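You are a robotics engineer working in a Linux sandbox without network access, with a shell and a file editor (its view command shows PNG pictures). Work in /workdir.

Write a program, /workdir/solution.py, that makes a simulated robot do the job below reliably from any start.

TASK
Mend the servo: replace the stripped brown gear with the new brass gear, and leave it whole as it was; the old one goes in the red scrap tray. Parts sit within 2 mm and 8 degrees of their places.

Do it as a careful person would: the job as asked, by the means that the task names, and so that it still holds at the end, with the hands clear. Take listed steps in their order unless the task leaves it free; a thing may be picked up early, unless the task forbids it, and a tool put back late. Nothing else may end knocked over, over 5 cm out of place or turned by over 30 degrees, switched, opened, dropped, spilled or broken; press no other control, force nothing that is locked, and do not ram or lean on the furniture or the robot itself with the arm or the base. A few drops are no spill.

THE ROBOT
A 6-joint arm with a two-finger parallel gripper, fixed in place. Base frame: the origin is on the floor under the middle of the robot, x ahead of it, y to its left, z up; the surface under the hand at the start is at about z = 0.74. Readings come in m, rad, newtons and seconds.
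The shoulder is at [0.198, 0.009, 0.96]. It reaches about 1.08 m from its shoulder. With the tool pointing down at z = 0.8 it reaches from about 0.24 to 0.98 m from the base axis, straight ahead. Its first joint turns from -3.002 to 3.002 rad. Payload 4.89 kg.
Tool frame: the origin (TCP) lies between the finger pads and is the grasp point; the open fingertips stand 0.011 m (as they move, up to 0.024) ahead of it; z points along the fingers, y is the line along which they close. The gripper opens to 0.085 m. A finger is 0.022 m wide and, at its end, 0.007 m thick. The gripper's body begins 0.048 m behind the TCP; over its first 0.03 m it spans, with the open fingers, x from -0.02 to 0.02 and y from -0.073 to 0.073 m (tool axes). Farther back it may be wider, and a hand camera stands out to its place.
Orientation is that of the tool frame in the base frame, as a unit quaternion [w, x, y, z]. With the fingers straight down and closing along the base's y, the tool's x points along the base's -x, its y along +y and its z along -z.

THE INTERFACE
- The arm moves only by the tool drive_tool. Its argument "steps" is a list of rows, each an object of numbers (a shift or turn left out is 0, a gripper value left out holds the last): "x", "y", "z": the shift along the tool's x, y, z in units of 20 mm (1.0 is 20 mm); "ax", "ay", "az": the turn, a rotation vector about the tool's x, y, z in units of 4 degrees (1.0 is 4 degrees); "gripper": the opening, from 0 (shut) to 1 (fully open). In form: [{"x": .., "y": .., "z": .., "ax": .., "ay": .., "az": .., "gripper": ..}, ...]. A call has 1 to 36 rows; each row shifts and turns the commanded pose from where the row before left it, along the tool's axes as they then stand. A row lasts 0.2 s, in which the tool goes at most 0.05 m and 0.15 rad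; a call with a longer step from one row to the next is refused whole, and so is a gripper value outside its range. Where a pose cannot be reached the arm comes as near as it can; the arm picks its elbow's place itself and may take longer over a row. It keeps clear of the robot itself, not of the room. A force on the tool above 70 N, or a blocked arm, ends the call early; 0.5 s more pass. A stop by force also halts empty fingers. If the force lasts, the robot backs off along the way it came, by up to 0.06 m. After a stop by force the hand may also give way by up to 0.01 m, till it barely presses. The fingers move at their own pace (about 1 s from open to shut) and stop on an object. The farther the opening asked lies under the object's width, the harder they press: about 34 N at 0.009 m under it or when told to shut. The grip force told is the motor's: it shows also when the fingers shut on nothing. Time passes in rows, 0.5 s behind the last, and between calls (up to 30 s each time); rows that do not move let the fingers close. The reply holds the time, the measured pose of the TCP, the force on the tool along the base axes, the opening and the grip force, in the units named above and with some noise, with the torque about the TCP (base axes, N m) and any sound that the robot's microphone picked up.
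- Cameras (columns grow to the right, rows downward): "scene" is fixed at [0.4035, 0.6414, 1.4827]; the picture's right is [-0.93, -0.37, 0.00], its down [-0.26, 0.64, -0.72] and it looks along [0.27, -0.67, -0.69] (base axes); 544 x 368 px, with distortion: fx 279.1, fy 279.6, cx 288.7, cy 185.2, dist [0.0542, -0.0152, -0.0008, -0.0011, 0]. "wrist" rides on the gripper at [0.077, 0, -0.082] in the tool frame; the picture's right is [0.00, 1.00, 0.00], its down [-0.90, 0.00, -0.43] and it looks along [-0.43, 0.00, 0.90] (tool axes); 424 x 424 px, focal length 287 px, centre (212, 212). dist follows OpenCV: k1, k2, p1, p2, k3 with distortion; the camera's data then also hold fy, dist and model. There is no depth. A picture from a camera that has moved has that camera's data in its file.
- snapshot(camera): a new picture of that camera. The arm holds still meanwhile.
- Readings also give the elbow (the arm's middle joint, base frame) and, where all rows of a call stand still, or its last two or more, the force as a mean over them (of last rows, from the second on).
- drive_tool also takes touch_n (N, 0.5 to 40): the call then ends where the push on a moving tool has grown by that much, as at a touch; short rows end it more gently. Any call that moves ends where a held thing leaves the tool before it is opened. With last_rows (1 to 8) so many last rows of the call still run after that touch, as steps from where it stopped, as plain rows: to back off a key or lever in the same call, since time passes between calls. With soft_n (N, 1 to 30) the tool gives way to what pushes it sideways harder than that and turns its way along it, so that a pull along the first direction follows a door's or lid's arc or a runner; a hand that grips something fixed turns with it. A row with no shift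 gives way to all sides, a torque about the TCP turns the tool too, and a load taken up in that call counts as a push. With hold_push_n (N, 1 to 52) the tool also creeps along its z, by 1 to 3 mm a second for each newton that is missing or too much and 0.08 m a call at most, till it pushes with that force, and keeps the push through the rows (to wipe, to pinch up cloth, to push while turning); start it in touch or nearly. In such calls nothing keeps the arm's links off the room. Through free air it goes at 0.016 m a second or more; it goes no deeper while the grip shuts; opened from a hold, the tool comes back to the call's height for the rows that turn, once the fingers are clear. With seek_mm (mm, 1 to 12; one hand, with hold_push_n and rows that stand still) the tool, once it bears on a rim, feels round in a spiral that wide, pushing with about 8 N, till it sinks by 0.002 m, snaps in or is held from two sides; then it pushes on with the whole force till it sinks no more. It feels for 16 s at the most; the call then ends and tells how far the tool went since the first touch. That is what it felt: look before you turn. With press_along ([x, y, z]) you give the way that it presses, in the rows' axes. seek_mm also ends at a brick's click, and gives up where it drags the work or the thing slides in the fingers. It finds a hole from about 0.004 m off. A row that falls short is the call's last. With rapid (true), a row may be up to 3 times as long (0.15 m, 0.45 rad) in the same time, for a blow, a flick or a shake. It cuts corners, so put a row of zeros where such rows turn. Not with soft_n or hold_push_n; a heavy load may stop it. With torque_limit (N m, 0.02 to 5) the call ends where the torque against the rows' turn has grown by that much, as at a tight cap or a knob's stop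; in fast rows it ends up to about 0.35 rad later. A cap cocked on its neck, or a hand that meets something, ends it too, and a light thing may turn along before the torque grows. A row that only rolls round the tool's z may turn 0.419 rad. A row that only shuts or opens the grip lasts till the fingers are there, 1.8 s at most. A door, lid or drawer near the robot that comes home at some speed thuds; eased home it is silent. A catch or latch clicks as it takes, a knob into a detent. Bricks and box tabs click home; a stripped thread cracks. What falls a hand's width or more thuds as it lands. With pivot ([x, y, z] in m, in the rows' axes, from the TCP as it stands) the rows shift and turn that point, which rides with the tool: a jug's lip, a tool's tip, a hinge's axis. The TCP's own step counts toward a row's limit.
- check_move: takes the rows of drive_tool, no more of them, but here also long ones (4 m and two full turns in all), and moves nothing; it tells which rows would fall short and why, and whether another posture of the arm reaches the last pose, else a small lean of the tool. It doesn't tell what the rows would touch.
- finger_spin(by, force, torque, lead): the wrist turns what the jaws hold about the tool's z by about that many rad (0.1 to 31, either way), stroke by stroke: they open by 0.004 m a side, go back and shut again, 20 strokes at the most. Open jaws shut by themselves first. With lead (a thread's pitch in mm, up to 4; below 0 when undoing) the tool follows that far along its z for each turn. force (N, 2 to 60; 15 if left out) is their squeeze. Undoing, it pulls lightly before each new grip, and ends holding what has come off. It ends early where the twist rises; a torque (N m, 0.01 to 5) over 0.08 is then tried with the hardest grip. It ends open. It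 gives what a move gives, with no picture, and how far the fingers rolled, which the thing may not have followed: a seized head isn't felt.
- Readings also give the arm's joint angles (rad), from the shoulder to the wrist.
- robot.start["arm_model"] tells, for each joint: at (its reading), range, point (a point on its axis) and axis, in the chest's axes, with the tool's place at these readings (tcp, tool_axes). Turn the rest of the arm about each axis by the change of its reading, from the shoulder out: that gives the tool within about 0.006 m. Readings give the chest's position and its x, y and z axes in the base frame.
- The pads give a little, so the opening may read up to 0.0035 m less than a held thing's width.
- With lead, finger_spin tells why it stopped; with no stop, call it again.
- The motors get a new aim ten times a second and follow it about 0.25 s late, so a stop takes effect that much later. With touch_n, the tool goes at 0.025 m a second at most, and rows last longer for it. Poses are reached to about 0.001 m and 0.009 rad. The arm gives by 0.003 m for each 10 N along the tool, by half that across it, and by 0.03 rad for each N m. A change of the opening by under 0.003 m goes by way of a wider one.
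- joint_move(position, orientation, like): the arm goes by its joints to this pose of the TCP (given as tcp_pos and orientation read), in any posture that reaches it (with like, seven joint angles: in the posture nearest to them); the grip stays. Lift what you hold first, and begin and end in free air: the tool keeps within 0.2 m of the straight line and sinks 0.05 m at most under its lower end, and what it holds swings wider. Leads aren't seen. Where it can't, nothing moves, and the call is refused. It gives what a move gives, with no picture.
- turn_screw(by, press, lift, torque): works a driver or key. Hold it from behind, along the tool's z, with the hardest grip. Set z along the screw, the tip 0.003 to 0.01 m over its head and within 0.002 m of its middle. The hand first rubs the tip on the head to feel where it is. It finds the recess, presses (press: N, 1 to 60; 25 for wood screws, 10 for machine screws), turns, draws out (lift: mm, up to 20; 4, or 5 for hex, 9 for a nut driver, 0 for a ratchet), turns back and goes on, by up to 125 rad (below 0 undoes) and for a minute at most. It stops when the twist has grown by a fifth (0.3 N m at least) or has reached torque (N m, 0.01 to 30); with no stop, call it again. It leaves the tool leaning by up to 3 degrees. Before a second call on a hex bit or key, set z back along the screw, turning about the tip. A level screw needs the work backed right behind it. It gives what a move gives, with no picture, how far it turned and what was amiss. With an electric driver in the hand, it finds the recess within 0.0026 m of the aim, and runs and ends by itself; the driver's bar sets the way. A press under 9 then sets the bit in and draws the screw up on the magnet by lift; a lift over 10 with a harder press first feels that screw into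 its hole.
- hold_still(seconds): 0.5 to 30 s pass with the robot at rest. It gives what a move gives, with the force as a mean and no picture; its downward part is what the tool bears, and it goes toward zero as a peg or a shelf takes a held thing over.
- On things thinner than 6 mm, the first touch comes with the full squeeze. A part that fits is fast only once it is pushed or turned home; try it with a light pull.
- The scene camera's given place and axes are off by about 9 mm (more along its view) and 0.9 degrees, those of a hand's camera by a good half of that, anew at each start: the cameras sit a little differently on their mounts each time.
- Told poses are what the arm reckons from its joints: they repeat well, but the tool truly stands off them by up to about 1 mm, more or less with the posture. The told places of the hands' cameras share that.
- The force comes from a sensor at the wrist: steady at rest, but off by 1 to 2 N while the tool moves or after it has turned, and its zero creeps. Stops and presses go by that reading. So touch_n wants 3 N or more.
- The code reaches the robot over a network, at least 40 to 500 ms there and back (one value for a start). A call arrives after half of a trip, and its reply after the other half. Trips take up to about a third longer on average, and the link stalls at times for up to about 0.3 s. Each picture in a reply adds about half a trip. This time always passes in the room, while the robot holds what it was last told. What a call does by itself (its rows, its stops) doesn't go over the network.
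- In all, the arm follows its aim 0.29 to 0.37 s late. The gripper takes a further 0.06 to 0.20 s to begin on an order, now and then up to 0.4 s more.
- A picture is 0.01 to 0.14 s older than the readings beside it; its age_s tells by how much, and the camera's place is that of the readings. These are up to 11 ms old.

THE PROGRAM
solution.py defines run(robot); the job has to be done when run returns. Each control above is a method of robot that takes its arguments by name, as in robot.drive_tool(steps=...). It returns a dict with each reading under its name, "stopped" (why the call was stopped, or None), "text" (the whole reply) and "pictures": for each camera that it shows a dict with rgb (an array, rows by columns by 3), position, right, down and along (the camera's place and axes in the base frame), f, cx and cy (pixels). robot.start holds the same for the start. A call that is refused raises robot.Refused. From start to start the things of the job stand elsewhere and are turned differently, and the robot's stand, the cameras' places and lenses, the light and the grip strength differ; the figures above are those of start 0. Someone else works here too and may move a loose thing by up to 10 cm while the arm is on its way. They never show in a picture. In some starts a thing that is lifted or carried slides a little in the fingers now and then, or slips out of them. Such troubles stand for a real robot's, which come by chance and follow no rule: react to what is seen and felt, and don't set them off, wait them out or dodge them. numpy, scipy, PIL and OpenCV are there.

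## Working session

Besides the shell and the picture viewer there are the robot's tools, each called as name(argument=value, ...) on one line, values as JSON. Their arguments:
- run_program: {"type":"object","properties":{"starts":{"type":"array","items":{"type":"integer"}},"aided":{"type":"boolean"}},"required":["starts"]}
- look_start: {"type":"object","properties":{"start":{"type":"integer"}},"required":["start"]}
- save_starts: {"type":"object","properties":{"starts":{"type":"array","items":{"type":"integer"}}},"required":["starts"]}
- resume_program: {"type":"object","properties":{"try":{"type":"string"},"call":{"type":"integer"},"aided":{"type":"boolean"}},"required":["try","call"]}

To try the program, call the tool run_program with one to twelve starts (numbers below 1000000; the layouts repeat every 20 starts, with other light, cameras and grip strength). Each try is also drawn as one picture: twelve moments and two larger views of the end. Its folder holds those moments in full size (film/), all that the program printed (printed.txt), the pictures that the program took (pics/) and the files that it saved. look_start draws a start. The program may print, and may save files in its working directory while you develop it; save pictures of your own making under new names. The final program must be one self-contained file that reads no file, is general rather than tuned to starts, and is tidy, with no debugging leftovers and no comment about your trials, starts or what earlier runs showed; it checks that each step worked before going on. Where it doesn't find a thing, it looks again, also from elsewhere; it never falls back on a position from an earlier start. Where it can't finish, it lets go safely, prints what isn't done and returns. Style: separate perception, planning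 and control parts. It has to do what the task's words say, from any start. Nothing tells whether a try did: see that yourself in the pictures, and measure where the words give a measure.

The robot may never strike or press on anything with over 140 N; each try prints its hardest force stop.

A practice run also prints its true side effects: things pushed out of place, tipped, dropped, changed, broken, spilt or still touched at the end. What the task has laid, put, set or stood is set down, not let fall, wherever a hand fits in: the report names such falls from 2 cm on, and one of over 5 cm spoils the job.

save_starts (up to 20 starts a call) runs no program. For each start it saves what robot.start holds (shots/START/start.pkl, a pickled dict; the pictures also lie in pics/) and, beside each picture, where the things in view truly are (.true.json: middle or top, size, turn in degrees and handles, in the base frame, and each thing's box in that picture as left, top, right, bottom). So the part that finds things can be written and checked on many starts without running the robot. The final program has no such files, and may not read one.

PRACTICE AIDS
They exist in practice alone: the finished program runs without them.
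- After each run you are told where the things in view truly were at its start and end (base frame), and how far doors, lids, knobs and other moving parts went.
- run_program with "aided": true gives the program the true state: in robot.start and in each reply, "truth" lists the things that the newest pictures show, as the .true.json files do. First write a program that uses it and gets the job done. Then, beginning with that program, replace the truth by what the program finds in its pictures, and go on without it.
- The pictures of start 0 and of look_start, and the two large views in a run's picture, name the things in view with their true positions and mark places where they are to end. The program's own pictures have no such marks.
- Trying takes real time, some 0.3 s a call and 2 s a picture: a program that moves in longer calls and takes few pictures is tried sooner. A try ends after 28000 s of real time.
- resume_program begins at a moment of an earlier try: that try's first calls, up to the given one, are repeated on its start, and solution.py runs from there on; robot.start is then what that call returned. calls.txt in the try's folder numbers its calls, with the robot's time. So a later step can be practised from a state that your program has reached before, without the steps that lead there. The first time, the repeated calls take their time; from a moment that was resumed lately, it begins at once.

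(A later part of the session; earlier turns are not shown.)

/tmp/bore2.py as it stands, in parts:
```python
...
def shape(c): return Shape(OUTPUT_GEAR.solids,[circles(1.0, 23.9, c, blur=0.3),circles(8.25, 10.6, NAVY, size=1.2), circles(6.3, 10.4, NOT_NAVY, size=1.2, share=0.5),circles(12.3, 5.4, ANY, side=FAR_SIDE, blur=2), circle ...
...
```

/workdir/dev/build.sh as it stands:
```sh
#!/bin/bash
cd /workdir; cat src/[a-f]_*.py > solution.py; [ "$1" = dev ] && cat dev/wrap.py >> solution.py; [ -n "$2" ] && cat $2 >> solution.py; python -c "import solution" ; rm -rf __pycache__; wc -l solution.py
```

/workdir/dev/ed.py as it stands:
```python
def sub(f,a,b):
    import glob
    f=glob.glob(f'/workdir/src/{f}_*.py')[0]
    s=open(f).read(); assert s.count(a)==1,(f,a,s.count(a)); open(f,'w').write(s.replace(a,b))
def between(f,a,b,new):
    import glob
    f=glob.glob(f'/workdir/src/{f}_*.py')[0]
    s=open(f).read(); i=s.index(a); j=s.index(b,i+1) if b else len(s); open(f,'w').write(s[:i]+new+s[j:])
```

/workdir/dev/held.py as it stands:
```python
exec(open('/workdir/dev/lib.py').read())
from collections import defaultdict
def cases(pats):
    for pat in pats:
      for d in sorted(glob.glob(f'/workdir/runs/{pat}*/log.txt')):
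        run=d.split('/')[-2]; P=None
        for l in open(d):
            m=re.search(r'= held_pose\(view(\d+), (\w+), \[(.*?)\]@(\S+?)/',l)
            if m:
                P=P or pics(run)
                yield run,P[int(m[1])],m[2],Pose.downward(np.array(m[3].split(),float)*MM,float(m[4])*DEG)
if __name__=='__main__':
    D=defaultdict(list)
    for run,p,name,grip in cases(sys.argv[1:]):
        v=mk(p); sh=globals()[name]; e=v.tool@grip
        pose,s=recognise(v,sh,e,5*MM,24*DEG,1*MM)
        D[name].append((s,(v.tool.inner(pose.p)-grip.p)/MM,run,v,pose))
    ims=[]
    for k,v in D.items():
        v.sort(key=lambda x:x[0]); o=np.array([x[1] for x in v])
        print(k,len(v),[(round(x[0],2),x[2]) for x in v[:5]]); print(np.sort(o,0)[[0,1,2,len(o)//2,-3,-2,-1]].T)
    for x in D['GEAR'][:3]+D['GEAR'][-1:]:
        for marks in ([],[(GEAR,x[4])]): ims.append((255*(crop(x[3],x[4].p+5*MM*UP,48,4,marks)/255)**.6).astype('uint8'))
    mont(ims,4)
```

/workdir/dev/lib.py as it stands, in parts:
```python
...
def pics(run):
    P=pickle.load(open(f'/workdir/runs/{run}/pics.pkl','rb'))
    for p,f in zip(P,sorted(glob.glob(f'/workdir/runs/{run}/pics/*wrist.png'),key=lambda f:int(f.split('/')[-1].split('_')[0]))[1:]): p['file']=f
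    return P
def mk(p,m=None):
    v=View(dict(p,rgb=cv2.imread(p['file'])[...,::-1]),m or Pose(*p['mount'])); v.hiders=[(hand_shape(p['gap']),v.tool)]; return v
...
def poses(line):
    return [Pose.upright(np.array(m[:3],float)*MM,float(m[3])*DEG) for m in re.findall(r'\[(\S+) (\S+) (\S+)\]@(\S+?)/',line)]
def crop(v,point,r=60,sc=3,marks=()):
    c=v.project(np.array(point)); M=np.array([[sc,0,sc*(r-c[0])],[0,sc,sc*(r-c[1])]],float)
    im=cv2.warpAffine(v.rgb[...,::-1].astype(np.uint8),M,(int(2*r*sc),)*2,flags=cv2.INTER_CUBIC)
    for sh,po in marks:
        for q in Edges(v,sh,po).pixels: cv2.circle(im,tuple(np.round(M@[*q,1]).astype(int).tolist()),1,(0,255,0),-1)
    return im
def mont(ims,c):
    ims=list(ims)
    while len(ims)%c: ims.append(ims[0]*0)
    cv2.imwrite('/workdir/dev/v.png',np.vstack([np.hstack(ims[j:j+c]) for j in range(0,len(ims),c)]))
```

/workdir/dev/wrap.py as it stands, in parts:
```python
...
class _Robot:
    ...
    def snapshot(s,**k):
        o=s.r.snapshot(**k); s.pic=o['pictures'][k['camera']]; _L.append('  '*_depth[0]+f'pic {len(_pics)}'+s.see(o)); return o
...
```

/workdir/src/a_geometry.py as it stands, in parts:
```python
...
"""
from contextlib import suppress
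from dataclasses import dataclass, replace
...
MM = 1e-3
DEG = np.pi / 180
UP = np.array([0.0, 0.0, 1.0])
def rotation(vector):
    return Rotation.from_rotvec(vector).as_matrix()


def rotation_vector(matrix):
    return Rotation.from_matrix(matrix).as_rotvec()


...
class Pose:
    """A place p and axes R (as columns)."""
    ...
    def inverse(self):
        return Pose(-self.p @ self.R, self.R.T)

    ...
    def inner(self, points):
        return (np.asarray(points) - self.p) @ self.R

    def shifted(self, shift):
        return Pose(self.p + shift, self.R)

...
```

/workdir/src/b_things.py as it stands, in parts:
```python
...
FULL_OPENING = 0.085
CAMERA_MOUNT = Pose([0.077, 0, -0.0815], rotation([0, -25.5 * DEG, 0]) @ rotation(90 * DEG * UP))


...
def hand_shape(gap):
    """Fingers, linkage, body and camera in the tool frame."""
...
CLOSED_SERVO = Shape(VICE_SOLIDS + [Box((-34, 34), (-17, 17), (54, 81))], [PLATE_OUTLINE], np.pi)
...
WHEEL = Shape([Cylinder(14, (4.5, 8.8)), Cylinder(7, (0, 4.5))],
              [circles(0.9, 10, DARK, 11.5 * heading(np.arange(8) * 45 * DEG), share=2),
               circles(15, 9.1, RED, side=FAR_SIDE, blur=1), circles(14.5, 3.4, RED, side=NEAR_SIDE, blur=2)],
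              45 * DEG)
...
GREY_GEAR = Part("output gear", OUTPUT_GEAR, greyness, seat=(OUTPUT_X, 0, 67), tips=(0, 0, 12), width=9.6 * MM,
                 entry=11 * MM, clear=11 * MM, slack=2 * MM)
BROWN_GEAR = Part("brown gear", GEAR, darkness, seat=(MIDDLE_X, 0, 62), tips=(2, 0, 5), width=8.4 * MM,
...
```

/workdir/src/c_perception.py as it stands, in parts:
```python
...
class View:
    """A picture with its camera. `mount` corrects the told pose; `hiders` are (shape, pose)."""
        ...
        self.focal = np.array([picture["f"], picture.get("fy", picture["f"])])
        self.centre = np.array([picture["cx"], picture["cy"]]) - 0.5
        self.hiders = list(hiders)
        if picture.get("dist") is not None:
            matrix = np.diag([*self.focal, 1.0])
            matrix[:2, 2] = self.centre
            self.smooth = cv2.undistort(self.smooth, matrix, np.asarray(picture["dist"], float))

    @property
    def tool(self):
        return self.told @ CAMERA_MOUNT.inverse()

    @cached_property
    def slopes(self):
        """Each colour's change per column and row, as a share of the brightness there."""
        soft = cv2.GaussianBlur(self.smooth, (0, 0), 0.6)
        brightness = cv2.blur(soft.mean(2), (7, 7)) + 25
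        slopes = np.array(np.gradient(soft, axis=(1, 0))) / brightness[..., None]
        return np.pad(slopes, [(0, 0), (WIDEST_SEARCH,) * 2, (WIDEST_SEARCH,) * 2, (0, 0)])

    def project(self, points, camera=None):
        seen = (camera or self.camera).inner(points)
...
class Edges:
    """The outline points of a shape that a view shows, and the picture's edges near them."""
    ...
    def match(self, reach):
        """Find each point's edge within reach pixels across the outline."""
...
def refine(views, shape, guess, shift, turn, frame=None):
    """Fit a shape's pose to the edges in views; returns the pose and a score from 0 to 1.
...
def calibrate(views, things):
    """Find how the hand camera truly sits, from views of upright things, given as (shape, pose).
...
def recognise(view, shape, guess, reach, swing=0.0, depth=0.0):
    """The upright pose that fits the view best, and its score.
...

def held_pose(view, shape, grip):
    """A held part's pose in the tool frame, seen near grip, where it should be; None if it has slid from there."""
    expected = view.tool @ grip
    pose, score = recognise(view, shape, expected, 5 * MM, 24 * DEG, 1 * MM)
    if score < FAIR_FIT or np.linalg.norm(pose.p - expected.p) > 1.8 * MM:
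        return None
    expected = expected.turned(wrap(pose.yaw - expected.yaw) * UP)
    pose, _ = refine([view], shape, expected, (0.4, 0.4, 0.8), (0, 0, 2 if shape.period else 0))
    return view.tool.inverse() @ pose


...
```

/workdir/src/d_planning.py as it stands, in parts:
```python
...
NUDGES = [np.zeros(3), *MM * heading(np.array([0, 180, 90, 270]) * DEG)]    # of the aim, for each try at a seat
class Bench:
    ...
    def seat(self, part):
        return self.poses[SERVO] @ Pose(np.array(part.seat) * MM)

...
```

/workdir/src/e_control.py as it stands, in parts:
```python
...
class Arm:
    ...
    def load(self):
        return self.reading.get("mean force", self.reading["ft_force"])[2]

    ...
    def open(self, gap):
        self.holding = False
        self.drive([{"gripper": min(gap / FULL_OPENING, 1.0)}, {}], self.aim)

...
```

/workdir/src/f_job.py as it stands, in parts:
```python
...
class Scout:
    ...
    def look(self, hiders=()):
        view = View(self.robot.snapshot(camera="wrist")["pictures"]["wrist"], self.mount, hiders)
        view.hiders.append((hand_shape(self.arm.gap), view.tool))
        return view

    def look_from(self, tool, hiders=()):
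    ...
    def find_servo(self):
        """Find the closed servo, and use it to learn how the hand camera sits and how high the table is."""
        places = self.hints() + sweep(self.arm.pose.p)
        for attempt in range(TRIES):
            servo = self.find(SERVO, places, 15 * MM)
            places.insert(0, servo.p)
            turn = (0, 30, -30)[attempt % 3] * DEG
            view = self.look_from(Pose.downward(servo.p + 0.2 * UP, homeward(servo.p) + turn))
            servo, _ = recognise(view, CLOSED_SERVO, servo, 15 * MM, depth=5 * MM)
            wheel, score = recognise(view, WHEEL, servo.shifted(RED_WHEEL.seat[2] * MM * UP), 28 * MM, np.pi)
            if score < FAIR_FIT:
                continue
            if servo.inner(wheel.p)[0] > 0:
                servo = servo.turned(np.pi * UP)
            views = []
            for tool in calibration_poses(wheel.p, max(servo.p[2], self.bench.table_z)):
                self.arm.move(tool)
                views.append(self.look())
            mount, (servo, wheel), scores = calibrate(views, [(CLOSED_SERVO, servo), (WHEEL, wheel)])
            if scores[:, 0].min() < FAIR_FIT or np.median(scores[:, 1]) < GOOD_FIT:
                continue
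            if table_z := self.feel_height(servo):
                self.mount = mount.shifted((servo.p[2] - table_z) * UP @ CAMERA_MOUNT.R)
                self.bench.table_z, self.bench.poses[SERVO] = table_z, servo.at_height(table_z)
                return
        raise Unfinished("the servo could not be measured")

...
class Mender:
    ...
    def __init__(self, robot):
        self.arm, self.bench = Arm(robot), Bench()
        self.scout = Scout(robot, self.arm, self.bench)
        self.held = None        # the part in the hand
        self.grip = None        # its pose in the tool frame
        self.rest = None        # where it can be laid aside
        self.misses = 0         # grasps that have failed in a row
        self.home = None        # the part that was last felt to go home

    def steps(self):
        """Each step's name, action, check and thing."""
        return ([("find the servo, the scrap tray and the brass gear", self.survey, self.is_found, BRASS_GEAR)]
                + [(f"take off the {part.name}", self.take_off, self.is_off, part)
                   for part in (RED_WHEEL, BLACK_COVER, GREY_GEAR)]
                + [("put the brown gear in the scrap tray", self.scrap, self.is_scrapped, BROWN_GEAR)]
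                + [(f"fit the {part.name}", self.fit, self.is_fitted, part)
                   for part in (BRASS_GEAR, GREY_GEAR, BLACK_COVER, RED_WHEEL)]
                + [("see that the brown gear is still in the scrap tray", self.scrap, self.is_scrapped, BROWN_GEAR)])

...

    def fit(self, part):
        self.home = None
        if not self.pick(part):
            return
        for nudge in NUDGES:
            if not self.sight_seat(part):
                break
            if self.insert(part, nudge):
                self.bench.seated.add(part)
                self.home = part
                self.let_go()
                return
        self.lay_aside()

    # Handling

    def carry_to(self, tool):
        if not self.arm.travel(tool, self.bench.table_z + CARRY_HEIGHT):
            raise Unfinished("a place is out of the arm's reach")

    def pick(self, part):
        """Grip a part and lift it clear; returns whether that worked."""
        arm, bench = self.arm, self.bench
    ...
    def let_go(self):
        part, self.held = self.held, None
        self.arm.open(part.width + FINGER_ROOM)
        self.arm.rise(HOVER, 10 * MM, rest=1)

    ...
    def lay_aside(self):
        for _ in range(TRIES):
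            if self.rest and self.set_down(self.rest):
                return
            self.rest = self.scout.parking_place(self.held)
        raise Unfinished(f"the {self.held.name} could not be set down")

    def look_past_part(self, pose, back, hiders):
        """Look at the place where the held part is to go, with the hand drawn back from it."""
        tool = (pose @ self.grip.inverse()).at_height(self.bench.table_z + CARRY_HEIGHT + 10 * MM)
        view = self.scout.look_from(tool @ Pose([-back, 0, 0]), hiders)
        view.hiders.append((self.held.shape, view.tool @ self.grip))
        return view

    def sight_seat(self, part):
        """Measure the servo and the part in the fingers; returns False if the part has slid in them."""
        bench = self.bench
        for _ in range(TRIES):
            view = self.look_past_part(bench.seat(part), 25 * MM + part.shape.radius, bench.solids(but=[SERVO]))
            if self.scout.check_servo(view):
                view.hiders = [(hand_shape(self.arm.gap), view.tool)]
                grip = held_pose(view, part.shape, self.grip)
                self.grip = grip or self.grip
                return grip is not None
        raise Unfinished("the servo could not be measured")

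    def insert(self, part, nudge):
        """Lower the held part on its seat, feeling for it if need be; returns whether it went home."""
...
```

```bash
cd /workdir && f=runs/035_start421029/log.txt; grep -B1 -A14 "> feel_height" $f | cut -c1-250; grep "= measure\|= held_pose\|= press\|= seek\|= insert" $f | cut -c1-150
```

```text
    = calibrate((view4, view5, view6, view7, view8, view9), ((CLOSED_SERVO, [671.65 -278.84 735.43]@-85.1/0.0), (WHEEL, [669.93 -262.25 819.43]@-85.0/0.0))) -> ([2.40 5.96 1.86]@0.4/0.4, ([677.23 -277.24 735.43]@-85.3/0.0, [675.88 -261.34 819.43]@-85
    > feel_height([677.23 -277.24 735.43]@-85.3/0.0)
      34.8 n13 [675.5 -261.4 886.4]@159.1/0.2 F[0.8 0.8 -1.4] g85.1  
      37.0 n2 [675.5 -261.3 886.4]@159.1/0.2 F[0.7 0.7 -1.4] g0.0  
        39.2 n7t [675.7 -261.5 870.1]@159.1/0.2 F[0.6 0.1 1.0] g0.0  
      = lower(0.8702) -> True
        43.4 n34t [675.0 -261.2 858.2]@159.1/0.2 F[0.3 -0.4 0.4] g0.0 stopped in row 18: TOUCH 
        44.8 n3 [675.5 -261.6 858.1]@159.1/0.2 F[-0.5 -0.8 2.4] g0.0  
        46.2 n3 [675.5 -261.6 858.1]@159.1/0.2 F[-0.5 -0.6 4.9] g0.0  
        47.2 n1 [675.5 -261.6 858.2]@159.1/0.2 F[0.4 -1.0 1.2] g0.0  
      = press(0.8436, 2) -> 0.8581
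      48.4 n2 [675.5 -261.7 877.6]@159.1/0.2 F[-0.1 -0.8 -0.2] g0.0  
    = feel_height([677.23 -277.24 735.43]@-85.3/0.0) -> 0.7399
  = find_servo() -> None
  > find_loose(scrap tray)
    > find(scrap tray, ([0.677 -0.277 0.740], [0.601 -0.462 0.740], [0.753 -0.092 0.740], [0.538 -0.220 0.740], [0.732 -0.408 0.740], [0.808 -0.223 0.740]))
      = press(0.8436, 2) -> 0.8581
      = press(0.7545, 2) -> 0.7644
    = measure(wheel, 0) -> [557.16 -274.46 739.41]@-85.3/0.0
      = press(0.7580, 2) -> 0.7680
    = measure(cover, 0) -> [578.07 -184.19 739.53]@-85.1/0.0
      = press(0.7662, 2) -> 0.7753
    = measure(output gear, 0) -> [587.81 -343.73 739.66]@-85.3/0.0
    = press(0.7640, 2) -> 0.7738
      = measure(brass gear, 0) -> [630.57 -472.02 743.48]@-36.8/0.0
    = held_pose(view33, GEAR, [2.11 0.00 29.52]@180.0/0.0) -> [1.62 -0.07 28.14]@180.0/0.0
    = press(0.8250, 3.5000) -> 0.8307
  = insert(brass gear, [0.000 0.000 0.000]) -> True
  = measure(brass gear, 0) -> [678.02 -278.10 803.91]@-85.3/0.0
      = measure(output gear, 0) -> [587.64 -343.71 739.43]@-85.3/0.0
    = held_pose(view39, OUTPUT_GEAR, [0.11 0.00 36.57]@180.0/0.0) -> [-0.36 -0.06 34.93]@180.0/0.0
    = press(0.8368, 3.5000) -> 0.8433
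  = insert(output gear, [0.000 0.000 0.000]) -> True
  = measure(output gear, 0) -> [676.07 -261.01 807.29]@-85.3/0.0
      = measure(cover, 0) -> [578.18 -184.24 739.56]@-85.1/0.0
    = held_pose(view45, COVER, [-0.46 0.00 28.14]@180.0/0.0) -> [-1.37 -0.02 27.37]@179.9/0.0
    = press(0.8163, 5.5000) -> 0.8220
  = insert(cover, [0.000 0.000 0.000]) -> True
  = measure(cover, 0) -> [676.97 -277.00 793.84]@-85.6/0.0
      = measure(wheel, 0) -> None
      = measure(wheel, 1) -> [590.47 -230.68 738.33]@-84.4/0.0
    = held_pose(view56, WHEEL, [0.07 0.00 25.27]@-120.0/0.0) -> None
      = press(0.7536, 2) -> 0.7636
      = measure(wheel, 0) -> [589.82 -230.52 739.82]@-84.4/0.0
    = held_pose(view59, WHEEL, [0.18 0.00 25.38]@-165.0/0.0) -> [-0.65 -0.04 24.23]@-164.8/0.0
    = press(0.8431, 5.5000) -> 0.8493
  = insert(wheel, [0.000 0.000 0.000]) -> True
  = measure(wheel, 0) -> [675.89 -261.20 823.54]@-85.0/0.0
```

```bash
cd /workdir && cat > /tmp/h2.py <<'E'
__name__='x'
exec(open('/workdir/dev/held.py').read())
D=defaultdict(list); M={}; ims=[]
for run,p,name,grip in cases(['021','027','029','035']):
    v=mk(p); sh=globals()[name]; e=v.tool@grip
    pose,s=recognise(v,sh,e,5*MM,24*DEG,1*MM)
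    o=(v.tool.inner(pose.p)-grip.p)/MM
    D[run].append(f'{name[0]}{o[0]:+.1f},{o[2]:+.1f}'); M[run]=(CAMERA_MOUNT.R@p['mount'][0]/MM,rotation_vector(p['mount'][1])/DEG,p['f'])
    if run[:3]=='035': ims.append((255*(crop(v,e.p+8*MM*UP,60,3,[(sh,e)])/255)**.6).astype('uint8'))
for r in D: print(r[4:],*M[r],*D[r])
mont(ims[:4],4)
E
python /tmp/h2.py
```

```text
start32 [-2.58  0.83 14.49] [ 0.07 -0.54  0.09] 286.8 G+0.7,-0.4 O+0.1,-0.2 C+0.2,-0.3 W-0.3,-0.1
start33 [ 3.86 -0.65 -0.51] [ 0.1   0.06 -0.09] 286.8 G+0.1,-0.3 O+0.1,-0.1 C-0.1,-0.5 W-0.6,-0.1
start34 [-4.4   5.84 -0.02] [-0.24 -0.17  0.17] 286.8 G+0.0,+0.0 O+0.1,-0.4 C+0.0,-0.1 W-0.3,+0.4
start35 [-3.51 -0.51  7.18] [ 0.17 -0.21  0.18] 286.8 G-0.1,-0.1 O+0.4,-0.3 C-0.1,-0.1 W+0.0,-0.4
start36 [ 0.05  1.74 12.76] [0.29 0.17 0.4 ] 286.8 G+0.5,-0.2 O-0.4,-0.3 C-0.0,-0.5 W-0.7,+0.1
start37 [-6.81  4.6   9.41] [-0.23 -0.33  0.32] 286.8 G-0.2,-0.0 O-0.1,-0.5 C-0.2,-0.4 C+0.0,-0.0 C-0.0,+0.0 C+0.0,+0.0 C-0.0,+0.0 C+0.0,-0.0 C-0.0,+0.0 C-0.0,+0.0 C-0.0,+0.0 C-0.3,-0.4 W-0.4,+0.1
start38 [0.04 3.87 3.84] [ 0.17 -0.15  0.01] 286.8 G+0.0,-0.4 O+0.4,-0.4 C+0.6,-0.3 C+0.1,-0.1 W-0.3,-0.0
start39 [-3.57  5.21  9.31] [ 0.42 -0.76 -0.27] 286.8 G+0.4,-0.1 O+0.7,-0.5 C+0.6,+0.2 W+0.7,-0.5
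start40 [ 6.37 -4.81 -7.48] [-0.09  0.1   0.1 ] 286.8 G+0.5,-0.0 O+1.0,-0.3 C+0.5,-0.1 C+0.1,-0.1 C+0.0,+0.0 W+0.5,-0.4
start41 [-1.01 -6.1  -2.07] [-0.4   0.14  0.23] 286.8 G+0.4,-0.3 O+0.5,-0.3 C+0.5,-0.1 C+0.1,-0.1 C+0.0,-0.0 C+0.0,-0.0 C+0.0,+0.0 W+0.3,-0.0
start42 [-0.16  0.08  2.25] [-0.32 -0.06 -0.04] 286.8 G+0.5,-0.3 O+0.4,-0.5 C+0.1,-0.4 W-0.2,-0.1
start43 [4.23 3.54 0.41] [ 0.04 -0.14  0.53] 286.8 G-0.2,-0.2 O+0.4,-0.4 C+0.5,-0.6 W-0.5,+0.8
start20016 [-1.97 -3.68  6.74] [ 0.16 -0.31 -0.16] 286.8 G+0.4,-0.3 O+0.6,-0.5 C+0.4,-0.1 W-1.1,-3.5
start21017 [-6.73 -5.58  1.81] [-0.03 -0.45 -0.1 ] 286.8 G+0.0,+0.0 G-0.2,-0.2 O+0.0,-0.5 C+0.2,-0.3 W-0.1,+0.3
start22018 [ 2.43 -4.71 -4.15] [-0.14 -0.33  0.1 ] 286.8 G+0.2,-0.1 O+0.7,-0.2 C+0.4,-0.4 W-0.1,-0.3
start23019 [1.22 2.08 5.7 ] [ 0.62  0.35 -0.63] 286.8 G+0.1,-0.1 O+0.5,-0.5 C+0.4,-0.4 W-0.1,+0.0
start24000 [ 4.74  1.34 -4.15] [ 0.11 -0.13  0.23] 286.8 G-0.2,-0.1 O+0.5,-0.3 C+0.0,+0.2 W-0.5,+0.4
start25001 [-1.86  1.29  4.6 ] [ 0.32  0.26 -0.22] 286.8 G+0.1,-0.3 O+0.0,-0.3 C+0.1,-0.3 W-0.2,+0.2
start26002 [ 0.85 -2.56  0.13] [-0.41 -0.39 -0.34] 286.8 G+0.5,-0.5 O+0.7,-0.3 C+0.2,-0.2 W-0.4,+0.2
start27003 [ 0.76 -0.42 -2.87] [-0.23 -0.53 -0.11] 286.8 G+0.1,-0.2 G+0.3,-0.1 O+0.4,-0.3 C+0.2,-0.6 W-0.0,-0.1
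start28004 [-0.7  -4.18  0.08] [-0.13  0.02  0.11] 286.8 G+0.3,+0.0 O+0.7,-0.2 C+0.5,-0.1 W+0.5,-0.3
start29005 [5.23 5.12 1.2 ] [0.12 0.   0.34] 286.8 G+0.4,-0.2 O+0.7,-0.2 C+0.5,-0.3 W-0.1,-0.2
start30006 [-2.59  4.02 11.78] [-0.48  0.04 -0.79] 286.8 G+0.0,-0.1 O+0.4,-0.6 C+0.6,-0.2 W-0.4,-3.2 W-0.2,-3.1 W-0.2,-3.2
start31007 [-5.2  -0.73 12.32] [ 0.19  0.18 -0.2 ] 286.8 G+0.3,-0.2 O+0.2,-0.5 C+0.0,-0.4 W-0.2,-0.4
start11 [-2.13 -0.19  5.88] [-0.62 -0.08 -0.22] 286.8 G+0.3,-0.3 O+0.5,-0.3 C+0.2,-0.8 W+0.2,-0.3
start14 [-3.44 -2.38 -4.17] [0.37 0.12 0.04] 286.8 G-0.0,-0.4 O-0.1,-0.3 C-0.2,-0.4 W-1.4,-1.8 W-0.4,-0.1
start16 [-0.62  6.59 -1.29] [ 0.16  0.11 -0.06] 286.8 G+0.7,-0.1 O+0.8,-0.2 C+0.3,-0.1 W-0.0,+0.3
start2 [4.22 0.1  2.83] [-0.2   0.26 -0.22] 286.8 G+0.3,-0.4 O-0.6,+0.1 C-0.3,-0.3 W-0.6,+0.1
start3 [-0.85 -0.75  8.03] [-0.11  0.13  0.05] 286.8 G-0.1,-0.5 O+0.2,-0.5 C+0.5,-0.3 W-0.3,+0.2
start421029 [-6.18  2.4  -5.35] [0.35 0.16 0.35] 286.8 G-1.2,-0.4 O-1.0,-0.9 C-1.0,-0.6 W-1.5,-1.3 W-1.4,-0.3
```

View /workdir/dev/v.png

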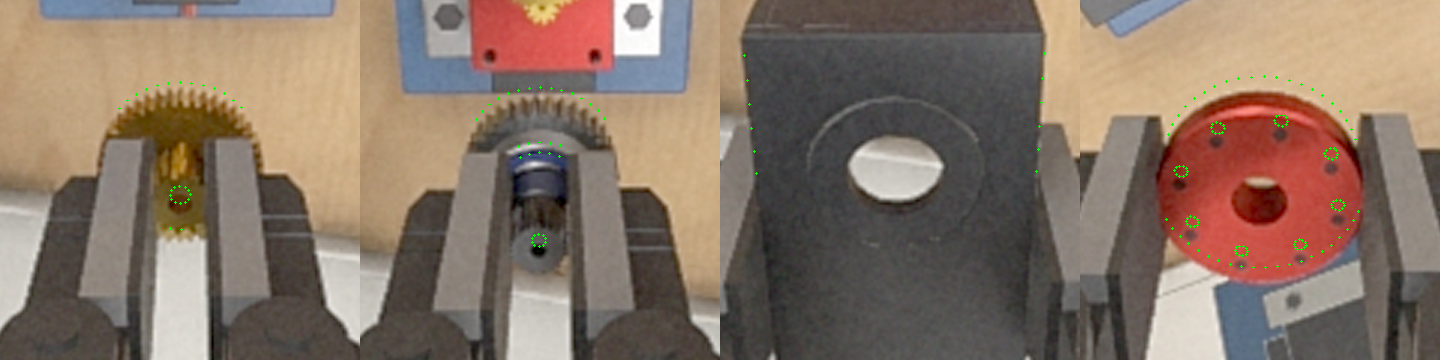

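```bash
cd /workdir && cat > dev/cal.py <<'E'
exec(open('/workdir/dev/lib.py').read())
def calcase(run):
    l=[l for l in open(f'/workdir/runs/{run}/log.txt') if '= calibrate' in l][-1]
    P=pics(run); ns=[int(x) for x in re.findall(r'view(\d+)',l)]; po=poses(l)
    return [mk(P[n],Pose()) for n in ns],po[0],po[1],P
E
cat > /tmp/c1.py <<'E'
exec(open('/workdir/dev/cal.py').read())
V,s,w,P=calcase('035_start421029')
m,(s,w),sc=calibrate(V,[(CLOSED_SERVO,s),(WHEEL,w)]); print(sc.T)
ims=[]
for v in V:
    v.camera=v.told@m
    for sh,po in((CLOSED_SERVO,s),(WHEEL,w)):
        e=Edges(v,sh,po); e.match(2); q,_=refine([v],sh,po,(8,8,8),(0,0,4))
        print(len(e.offsets),round(e.offsets.mean(),2),round(e.offsets.std(),2),v.tool.R.T@(q.p-po.p)/MM,round((q.yaw-po.yaw)/DEG,2),end=' | ')
    print()
    ims.append(crop(v,s.p+0.04*UP,130,2,[(CLOSED_SERVO,s),(WHEEL,w)]))
print(s.inner(w.p)/MM)
mont(ims,3)
E
python /tmp/c1.py
```

```text
[[0.96 0.99 0.97 0.94 0.97 0.99]
 [0.96 0.95 0.98 0.96 0.97 0.97]]
53 0.06 0.27 [ 0.09  0.06 -0.03] 0.1 | 132 -0.25 0.53 [-0.37 -0.05  0.82] 0.03 | 
53 0.01 0.2 [-0.03 -0.06 -0.25] 0.02 | 131 -0.23 0.6 [-0.13 -0.07  0.24] -0.0 | 
55 0.04 0.27 [ 0.   -0.08 -0.16] -0.04 | 132 0.04 0.36 [ 0.01  0.03 -0.49] 0.01 | 
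67 0.09 0.42 [-0.01  0.04 -0.22] -0.04 | 132 0.07 0.39 [ 0.    0.02 -0.07] -0.0 | 
53 0.1 0.25 [ 0.03 -0.01 -0.26] -0.12 | 131 -0.21 0.46 [-0.08  0.15  0.33] -0.03 | 
67 0.01 0.2 [ 0.04 -0.01 -0.  ] -0.03 | 132 -0.11 0.4 [-0.24 -0.1   0.38] 0.07 | 
[-15.95  -0.05  84.  ]
```

View /workdir/dev/v.png

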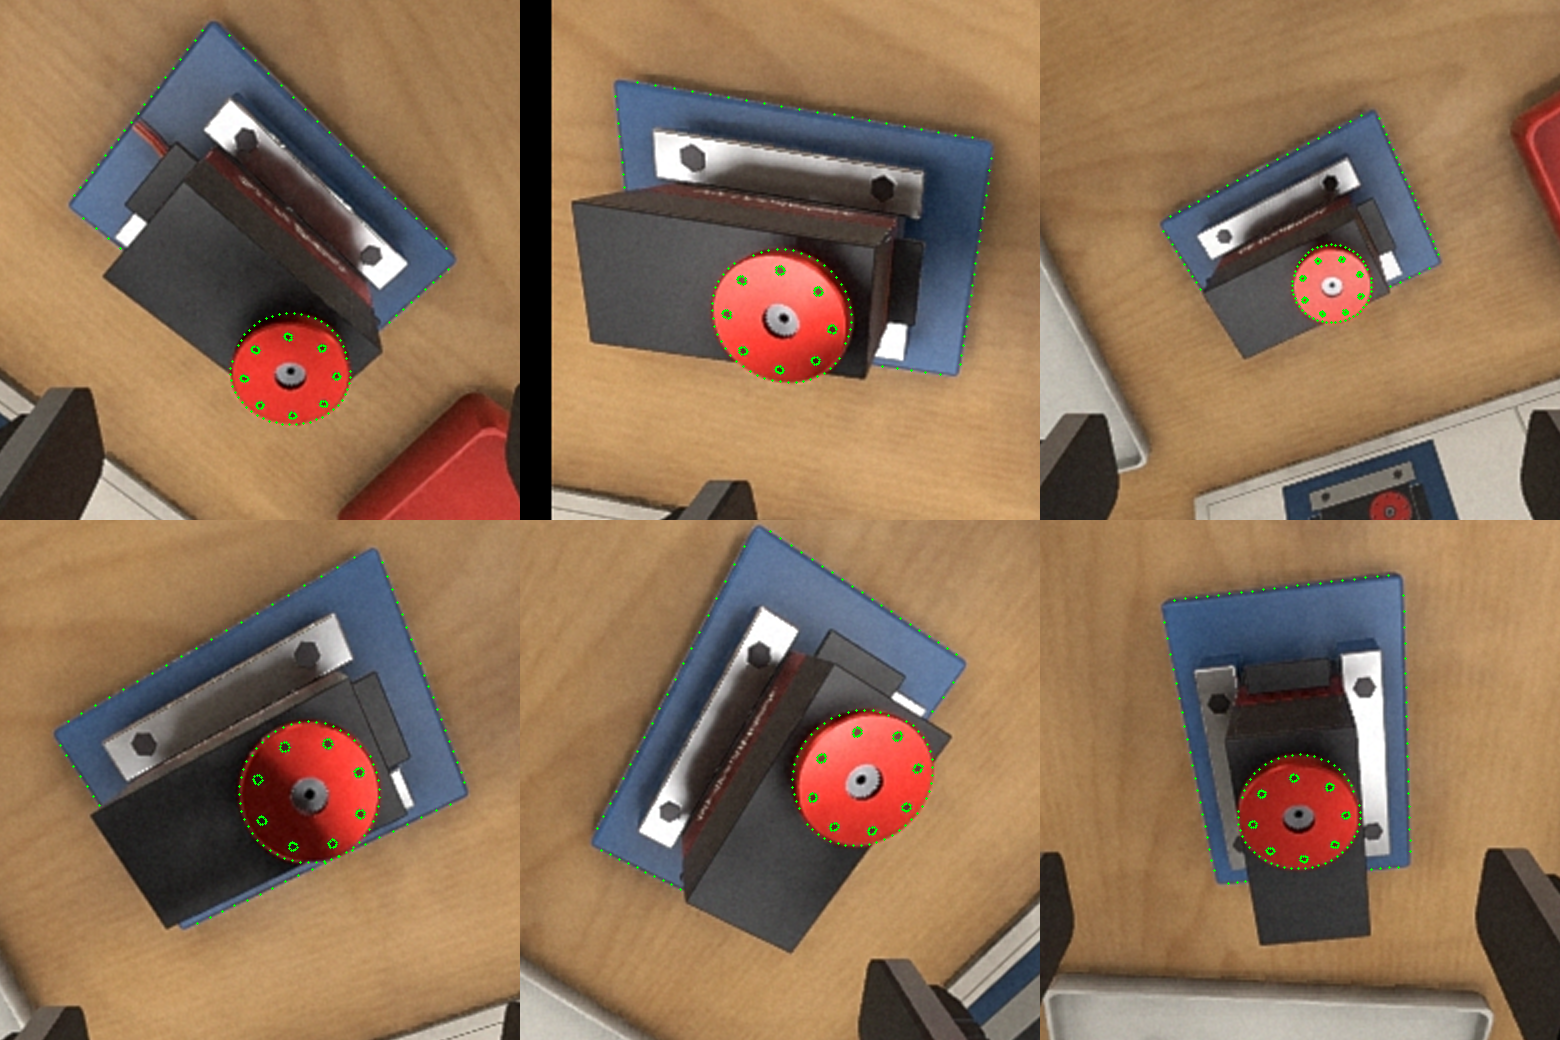

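```bash
cd /workdir && cat > /tmp/m.py <<'E'
exec(open('/workdir/dev/lib.py').read())
for d in sorted(glob.glob('runs/027*/log.txt')+glob.glob('runs/035*/log.txt')):
    run=d.split('/')[-2]; P=pics(run); L=open(d).read().split('\n'); o=[]
    for a,b in zip(L,L[1:]):
        m=re.match(r'\s*pic (\d+)',b)
        if m and 'F[' in a:
            p=P[int(m[1])]; t=Pose(p['position'],np.array([p['right'],p['down'],p['along']]).T)@CAMERA_MOUNT.inverse()
            o.append(t.inner(poses(a)[0].p)/MM)
    print(run,np.mean(o,0),np.std(o,0),np.mean([p['age_s'] for p in P]).round(3))
E
python /tmp/m.py; f=runs/035_start421029/log.txt; awk '/> fit\(output/{f=1} f' $f | sed -n '3,48p' | grep -v "> \|OPEN_S" | cut -c1-200
```

```text
027_start20016 [ 0.09  0.02 -0.17] [0.21 0.15 0.18] 0.031
027_start21017 [ 0.15 -0.11 -0.1 ] [0.18 0.17 0.15] 0.036
027_start22018 [ 0.04  0.11 -0.12] [0.18 0.16 0.16] 0.035
027_start23019 [ 0.16 -0.18 -0.12] [0.17 0.18 0.14] 0.039
027_start24000 [ 0.13  0.09 -0.13] [0.18 0.15 0.14] 0.027
027_start25001 [-0.07  0.08 -0.16] [0.17 0.21 0.15] 0.035
027_start26002 [ 0.05  0.13 -0.13] [0.21 0.18 0.19] 0.034
027_start27003 [ 0.28 -0.1  -0.13] [0.17 0.26 0.16] 0.035
027_start28004 [ 0.17  0.15 -0.06] [0.16 0.19 0.18] 0.029
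027_start29005 [ 0.2  -0.06 -0.11] [0.15 0.2  0.18] 0.035
027_start30006 [ 0.16  0.22 -0.13] [0.17 0.16 0.15] 0.036
027_start31007 [ 0.13 -0.23 -0.17] [0.19 0.16 0.16] 0.039
035_start421029 [-1.09  0.1  -0.83] [0.16 0.24 0.15] 0.032
    331.2 n2 [677.5 -280.0 866.7]@94.8/0.0 F[-0.1 -0.9 0.4] g21.8  
        332.2 n1 [677.3 -279.9 884.5]@94.8/0.0 F[0.4 0.0 -0.6] g21.8  
        335.6 n13 [587.6 -343.8 884.7]@154.7/0.1 F[-1.4 -0.6 0.5] g21.8  
        pic 37
        339.6 n15 [587.7 -343.0 811.3]@94.6/0.1 F[0.6 -0.4 -0.3] g21.8  
        pic 38
    341.4 n3 [587.7 -343.0 811.3]@94.6/0.1 F[0.6 -0.0 -0.2] g21.8  
    343.0 n4 [587.7 -343.0 811.2]@94.8/0.2 F[0.1 -0.5 -0.1] g21.8  
    344.6 n4 [587.8 -343.1 811.2]@94.8/0.2 F[-0.0 -0.3 -0.2] g21.8  
    346.2 n4 [587.7 -343.0 810.5]@94.6/0.2 F[0.2 -0.5 0.1] g21.8  
    347.8 n4 [587.1 -344.1 810.4]@94.8/0.1 F[0.1 0.1 -0.4] g21.8  
    349.4 n4 [587.7 -343.5 811.0]@94.8/0.1 F[-0.1 -1.0 -0.1] g21.8  
      352.4 n11t [587.9 -343.8 775.9]@94.9/0.2 F[0.3 0.9 0.1] g21.8  
      354.2 n3 [587.9 -343.8 776.0]@94.9/0.2 F[0.2 1.1 0.2] g9.6  
    356.0 n5 [588.0 -344.0 789.4]@94.9/0.2 F[0.4 1.2 -1.1] g9.6   |output [588 -344 766]@-85.0/0 |bearing [588 -344 762]@-85.0/0
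    357.8 n5 [587.6 -343.6 894.9]@94.9/0.2 F[0.4 0.7 -1.3] g9.6   |output [588 -343 871]@-85.0/0 |bearing [588 -343 868]@-85.0/0
    360.0 n7 [679.2 -298.3 894.5]@94.9/0.2 F[0.6 0.8 -0.6] g9.6   |output [679 -298 871]@-85.0/0 |bearing [679 -298 867]@-85.0/0
    pic 39
    362.4 n6 [676.0 -261.1 860.6]@94.8/0.2 F[0.6 1.1 -0.5] g9.6   |output [676 -261 837]@-85.0/0 |bearing [676 -261 833]@-85.0/0
      364.0 n4t [675.9 -260.9 855.4]@94.9/0.2 F[-0.1 -0.1 -0.2] g9.6   |output [676 -261 832]@-85.0/0 |bearing [676 -261 828]@-85.0/0
      368.2 n24t [675.8 -261.4 843.3]@94.9/0.2 F[0.4 -0.3 0.4] g9.6 stopped in row 18: TOUCH  |output [676 -261 819]@-85.0/0 |bearing [676 -261 816]@-85.0/0
      369.6 n3 [675.8 -261.4 843.3]@94.9/0.2 F[0.3 0.0 2.4] g9.6  
      371.0 n3 [675.9 -261.4 843.3]@94.9/0.2 F[-0.0 0.3 4.7] g9.6  
      372.0 n1 [675.9 -261.4 843.3]@94.9/0.2 F[0.7 -0.2 0.7] g9.6  
```

save_starts(starts=[421029,600001,600002,600003,600004,600005,600006,600007,600008,600009,600010,600011,600012,600013,600014,600015,600016,600017,600018,4347])

```text
shots/421029: start.pkl, pics/000_scene.true.json, pics/000_wrist.true.json
shots/600001: start.pkl, pics/000_scene.true.json, pics/000_wrist.true.json
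shots/600002: start.pkl, pics/000_scene.true.json, pics/000_wrist.true.json
shots/600003: start.pkl, pics/000_scene.true.json, pics/000_wrist.true.json
shots/600004: start.pkl, pics/000_scene.true.json, pics/000_wrist.true.json
shots/600005: start.pkl, pics/000_scene.true.json, pics/000_wrist.true.json
shots/600006: start.pkl, pics/000_scene.true.json, pics/000_wrist.true.json
shots/600007: start.pkl, pics/000_scene.true.json, pics/000_wrist.true.json
shots/600008: start.pkl, pics/000_scene.true.json, pics/000_wrist.true.json
shots/600009: start.pkl, pics/000_scene.true.json, pics/000_wrist.true.json
shots/600010: start.pkl, pics/000_scene.true.json, pics/000_wrist.true.json
shots/600011: start.pkl, pics/000_scene.true.json, pics/000_wrist.true.json
shots/600012: start.pkl, pics/000_scene.true.json, pics/000_wrist.true.json
shots/600013: start.pkl, pics/000_scene.true.json, pics/000_wrist.true.json
shots/600014: start.pkl, pics/000_scene.true.json, pics/000_wrist.true.json
shots/600015: start.pkl, pics/000_scene.true.json, pics/000_wrist.true.json
shots/600016: start.pkl, pics/000_scene.true.json, pics/000_wrist.true.json
shots/600017: start.pkl, pics/000_scene.true.json, pics/000_wrist.true.json
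shots/600018: start.pkl, pics/000_scene.true.json, pics/000_wrist.true.json
shots/4347: start.pkl, pics/000_scene.true.json, pics/000_wrist.true.json
```

```bash
cd /workdir && cat > /tmp/m2.py <<'E'
exec(open('/workdir/dev/lib.py').read())
for f in sorted(glob.glob('shots/*/start.pkl'),key=lambda f:int(f.split('/')[1])):
    s=pickle.load(open(f,'rb')); p=s['pictures']['wrist']
    t=Pose(s['tcp_pos'],Rotation.from_quat(np.roll(s['orientation'],-1)).as_matrix())
    m=t.inverse()@View(p).told
    print(f.split('/')[1],m.p/MM,rotation_vector(m.R@CAMERA_MOUNT.R.T)/DEG,p['f'],p['cx'],p['rgb'].shape[0])
E
python /tmp/m2.py; sed -i "s/glob.glob('runs\/027\*\/log.txt')+glob.glob('runs\/035\*\/log.txt')/glob.glob('runs\/02[0168]*\/log.txt')/" /tmp/m.py; python /tmp/m.py | tr -d '[]' | awk '$2>0.35||$2<-0.35||$4>0.35||$4<-0.35'
```

```text
0 [ 76.8   0.3 -81.5] [0.04 0.01 0.05] 286.8 212.0 424
1 [ 76.8    0.05 -81.5 ] [0.   0.08 0.01] 286.8 212.0 424
2 [ 76.8   0.1 -81.3] [-0.09  0.05 -0.02] 286.8 212.0 424
3 [ 77.   -0.1 -81.5] [ 0.07  0.01 -0.04] 286.8 212.0 424
4 [ 76.9   0.2 -81.5] [-0.06  0.05 -0.01] 286.8 212.0 424
5 [ 76.9   -0.04 -81.7 ] [ 0.1   0.   -0.01] 286.8 212.0 424
6 [ 77.   -0.3 -81.1] [-0.03  0.01  0.09] 286.8 212.0 424
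7 [ 76.84  -0.1  -81.45] [-0.05 -0.02 -0.01] 286.8 212.0 424
8 [ 76.5  -0.3 -81.4] [ 0.05  0.07 -0.02] 286.8 212.0 424
9 [ 76.9    0.25 -81.5 ] [-0.12  0.13  0.  ] 286.8 212.0 424
10 [ 76.7   0.2 -81.6] [-0.01  0.06  0.02] 286.8 212.0 424
11 [ 77.     0.25 -81.4 ] [-0.06  0.11  0.07] 286.8 212.0 424
12 [ 77.   -0.1 -81.2] [ 0.   -0.06 -0.03] 286.8 212.0 424
13 [ 76.84  -0.2  -81.45] [0.03 0.06 0.08] 286.8 212.0 424
14 [ 76.9    0.49 -81.5 ] [-0.14  0.08  0.02] 286.8 212.0 424
15 [ 76.9  -0.1 -81.3] [-0.01  0.07 -0.06] 286.8 212.0 424
16 [ 76.4   0.2 -81.3] [-0.05 -0.01 -0.05] 286.8 212.0 424
17 [ 76.9  -0.3 -81.4] [-0.05  0.05  0.04] 286.8 212.0 424
18 [ 77.1    0.15 -81.3 ] [-0.05  0.01 -0.01] 286.8 212.0 424
19 [ 76.9   0.3 -81.4] [0.02 0.13 0.06] 286.8 212.0 424
4347 [ 76.96  -0.45 -81.45] [-0.02  0.01 -0.05] 286.8 212.0 424
421029 [ 78.24  -0.1  -80.66] [0.04 0.04 0.09] 286.8 212.0 424
600001 [ 76.83   0.06 -81.39] [ 0.07 -0.06 -0.03] 286.8 212.0 424
600002 [ 76.9  -0.1 -81.5] [0.05 0.04 0.09] 286.8 212.0 424
600003 [ 76.6   0.2 -81.2] [0.02 0.04 0.09] 286.8 212.0 424
600004 [ 77.   -0.3 -81. ] [-0.05  0.01 -0.02] 286.8 212.0 424
600005 [ 76.9  -0.1 -81.5] [-0.02  0.01 -0.01] 286.8 212.0 424
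600006 [ 77.14   0.06 -81.15] [0.04 0.   0.1 ] 286.8 212.0 424
600007 [ 76.76   0.14 -81.15] [-0.11 -0.01 -0.01] 286.8 212.0 424
600008 [ 76.9  -0.1 -81.3] [ 0.    0.05 -0.09] 286.8 212.0 424
600009 [ 77.1   0.  -81.3] [ 0.05 -0.04 -0.02] 286.8 212.0 424
600010 [ 76.5   0.1 -81.2] [ 0.03 -0.06  0.01] 286.8 212.0 424
600011 [ 77.    -0.65 -81.6 ] [-0.09  0.    0.02] 286.8 212.0 424
600012 [ 76.96  -0.35 -81.55] [-0.03 -0.02 -0.02] 286.8 212.0 424
600013 [ 76.94  -0.1  -81.45] [-0.02  0.04 -0.13] 286.8 212.0 424
600014 [ 76.6  -0.1 -81.3] [-0.04 -0.06 -0.03] 286.8 212.0 424
600015 [ 76.9   -0.35 -81.4 ] [ 0.01  0.02 -0.04] 286.8 212.0 424
600016 [ 76.7   -0.25 -81.5 ] [ 0.01  0.05 -0.08] 286.8 212.0 424
600017 [ 76.9   -0.31 -81.2 ] [ 0.03  0.06 -0.1 ] 286.8 212.0 424
600018 [ 77.44  -0.21 -81.55] [-0.    0.09  0.03] 286.8 212.0 424
021_start40  0.36  0.23 -0.05 0.22 0.21 0.16 0.039
```

```bash
cd /workdir && python - <<'E'
exec(open('dev/ed.py').read())
sub('b','''CAMERA_MOUNT = Pose([0.077, 0, -0.0815], rotation([0, -25.5 * DEG, 0]) @ rotation(90 * DEG * UP))
''','')
sub('b','entry=11 * MM, clear=11 * MM, slack=2 * MM','entry=11 * MM, clear=11 * MM, slack=3 * MM')
sub('c','''    @property
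    def tool(self):
        return self.told @ CAMERA_MOUNT.inverse()

''','')
sub('c','def held_pose(view, shape, grip):','def held_pose(view, shape, grip, tool):')
sub('c','expected = view.tool @ grip','expected = tool @ grip')
sub('c','return view.tool.inverse() @ pose','return tool.inverse() @ pose')
sub('e','''    @property
    def load(self):''','''    @property
    def hand(self):
        return hand_shape(self.gap), self.pose

    @property
    def load(self):''')
sub('f','''        view = View(self.robot.snapshot(camera="wrist")["pictures"]["wrist"], self.mount, hiders)
        view.hiders.append((hand_shape(self.arm.gap), view.tool))
        return view
''','''        return View(self.robot.snapshot(camera="wrist")["pictures"]["wrist"], self.mount, [*hiders, self.arm.hand])
''')
sub('f','mount.shifted((servo.p[2] - table_z) * UP @ CAMERA_MOUNT.R)','mount.shifted((table_z - servo.p[2]) * UP @ view.told.R)')
sub('f','(self.held.shape, view.tool @ self.grip)','(self.held.shape, self.arm.pose @ self.grip)')
sub('f','view.hiders = [(hand_shape(self.arm.gap), view.tool)]','view.hiders = [self.arm.hand]')
sub('f','held_pose(view, part.shape, self.grip)','held_pose(view, part.shape, self.grip, self.arm.pose)')
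between('f','    def fit(self, part):','    # Handling','''    def fit(self, part):
        """Put a part on its seat. One that seems to have slid is gripped anew, and after two times led by feel."""
        self.home = None
        if not self.pick(part):
            return
        for nudge in NUDGES:
            if not self.sight_seat(part) and self.regrips[part] < 2:
                break
            if self.insert(part, nudge):
                self.bench.seated.add(part)
                self.home = part
                self.let_go()
                return
        self.regrips[part] += 1
        self.lay_aside()

''')
sub('f','''        self.home = None        # the''','''        self.regrips = Counter()
        self.home = None        # the''')
between('f','        self.held = None        # the part in the hand','    def steps(self):','''        self.held = None            # the part in the hand
        self.grip = None            # its pose in the tool frame
        self.rest = None            # where it can be laid aside
        self.home = None            # the part that was last felt to go home
        self.misses = 0             # grasps that have failed in a row
        self.regrips = Counter()    # how often each part was laid aside to be gripped anew

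''')
sub('a','from contextlib import suppress','from collections import Counter\nfrom contextlib import suppress')
E
grep -n "CAMERA_MOUNT\|view.tool" src/*; dev/build.sh dev;  awk 'length>120' src/*
```

```text
1318 solution.py
```

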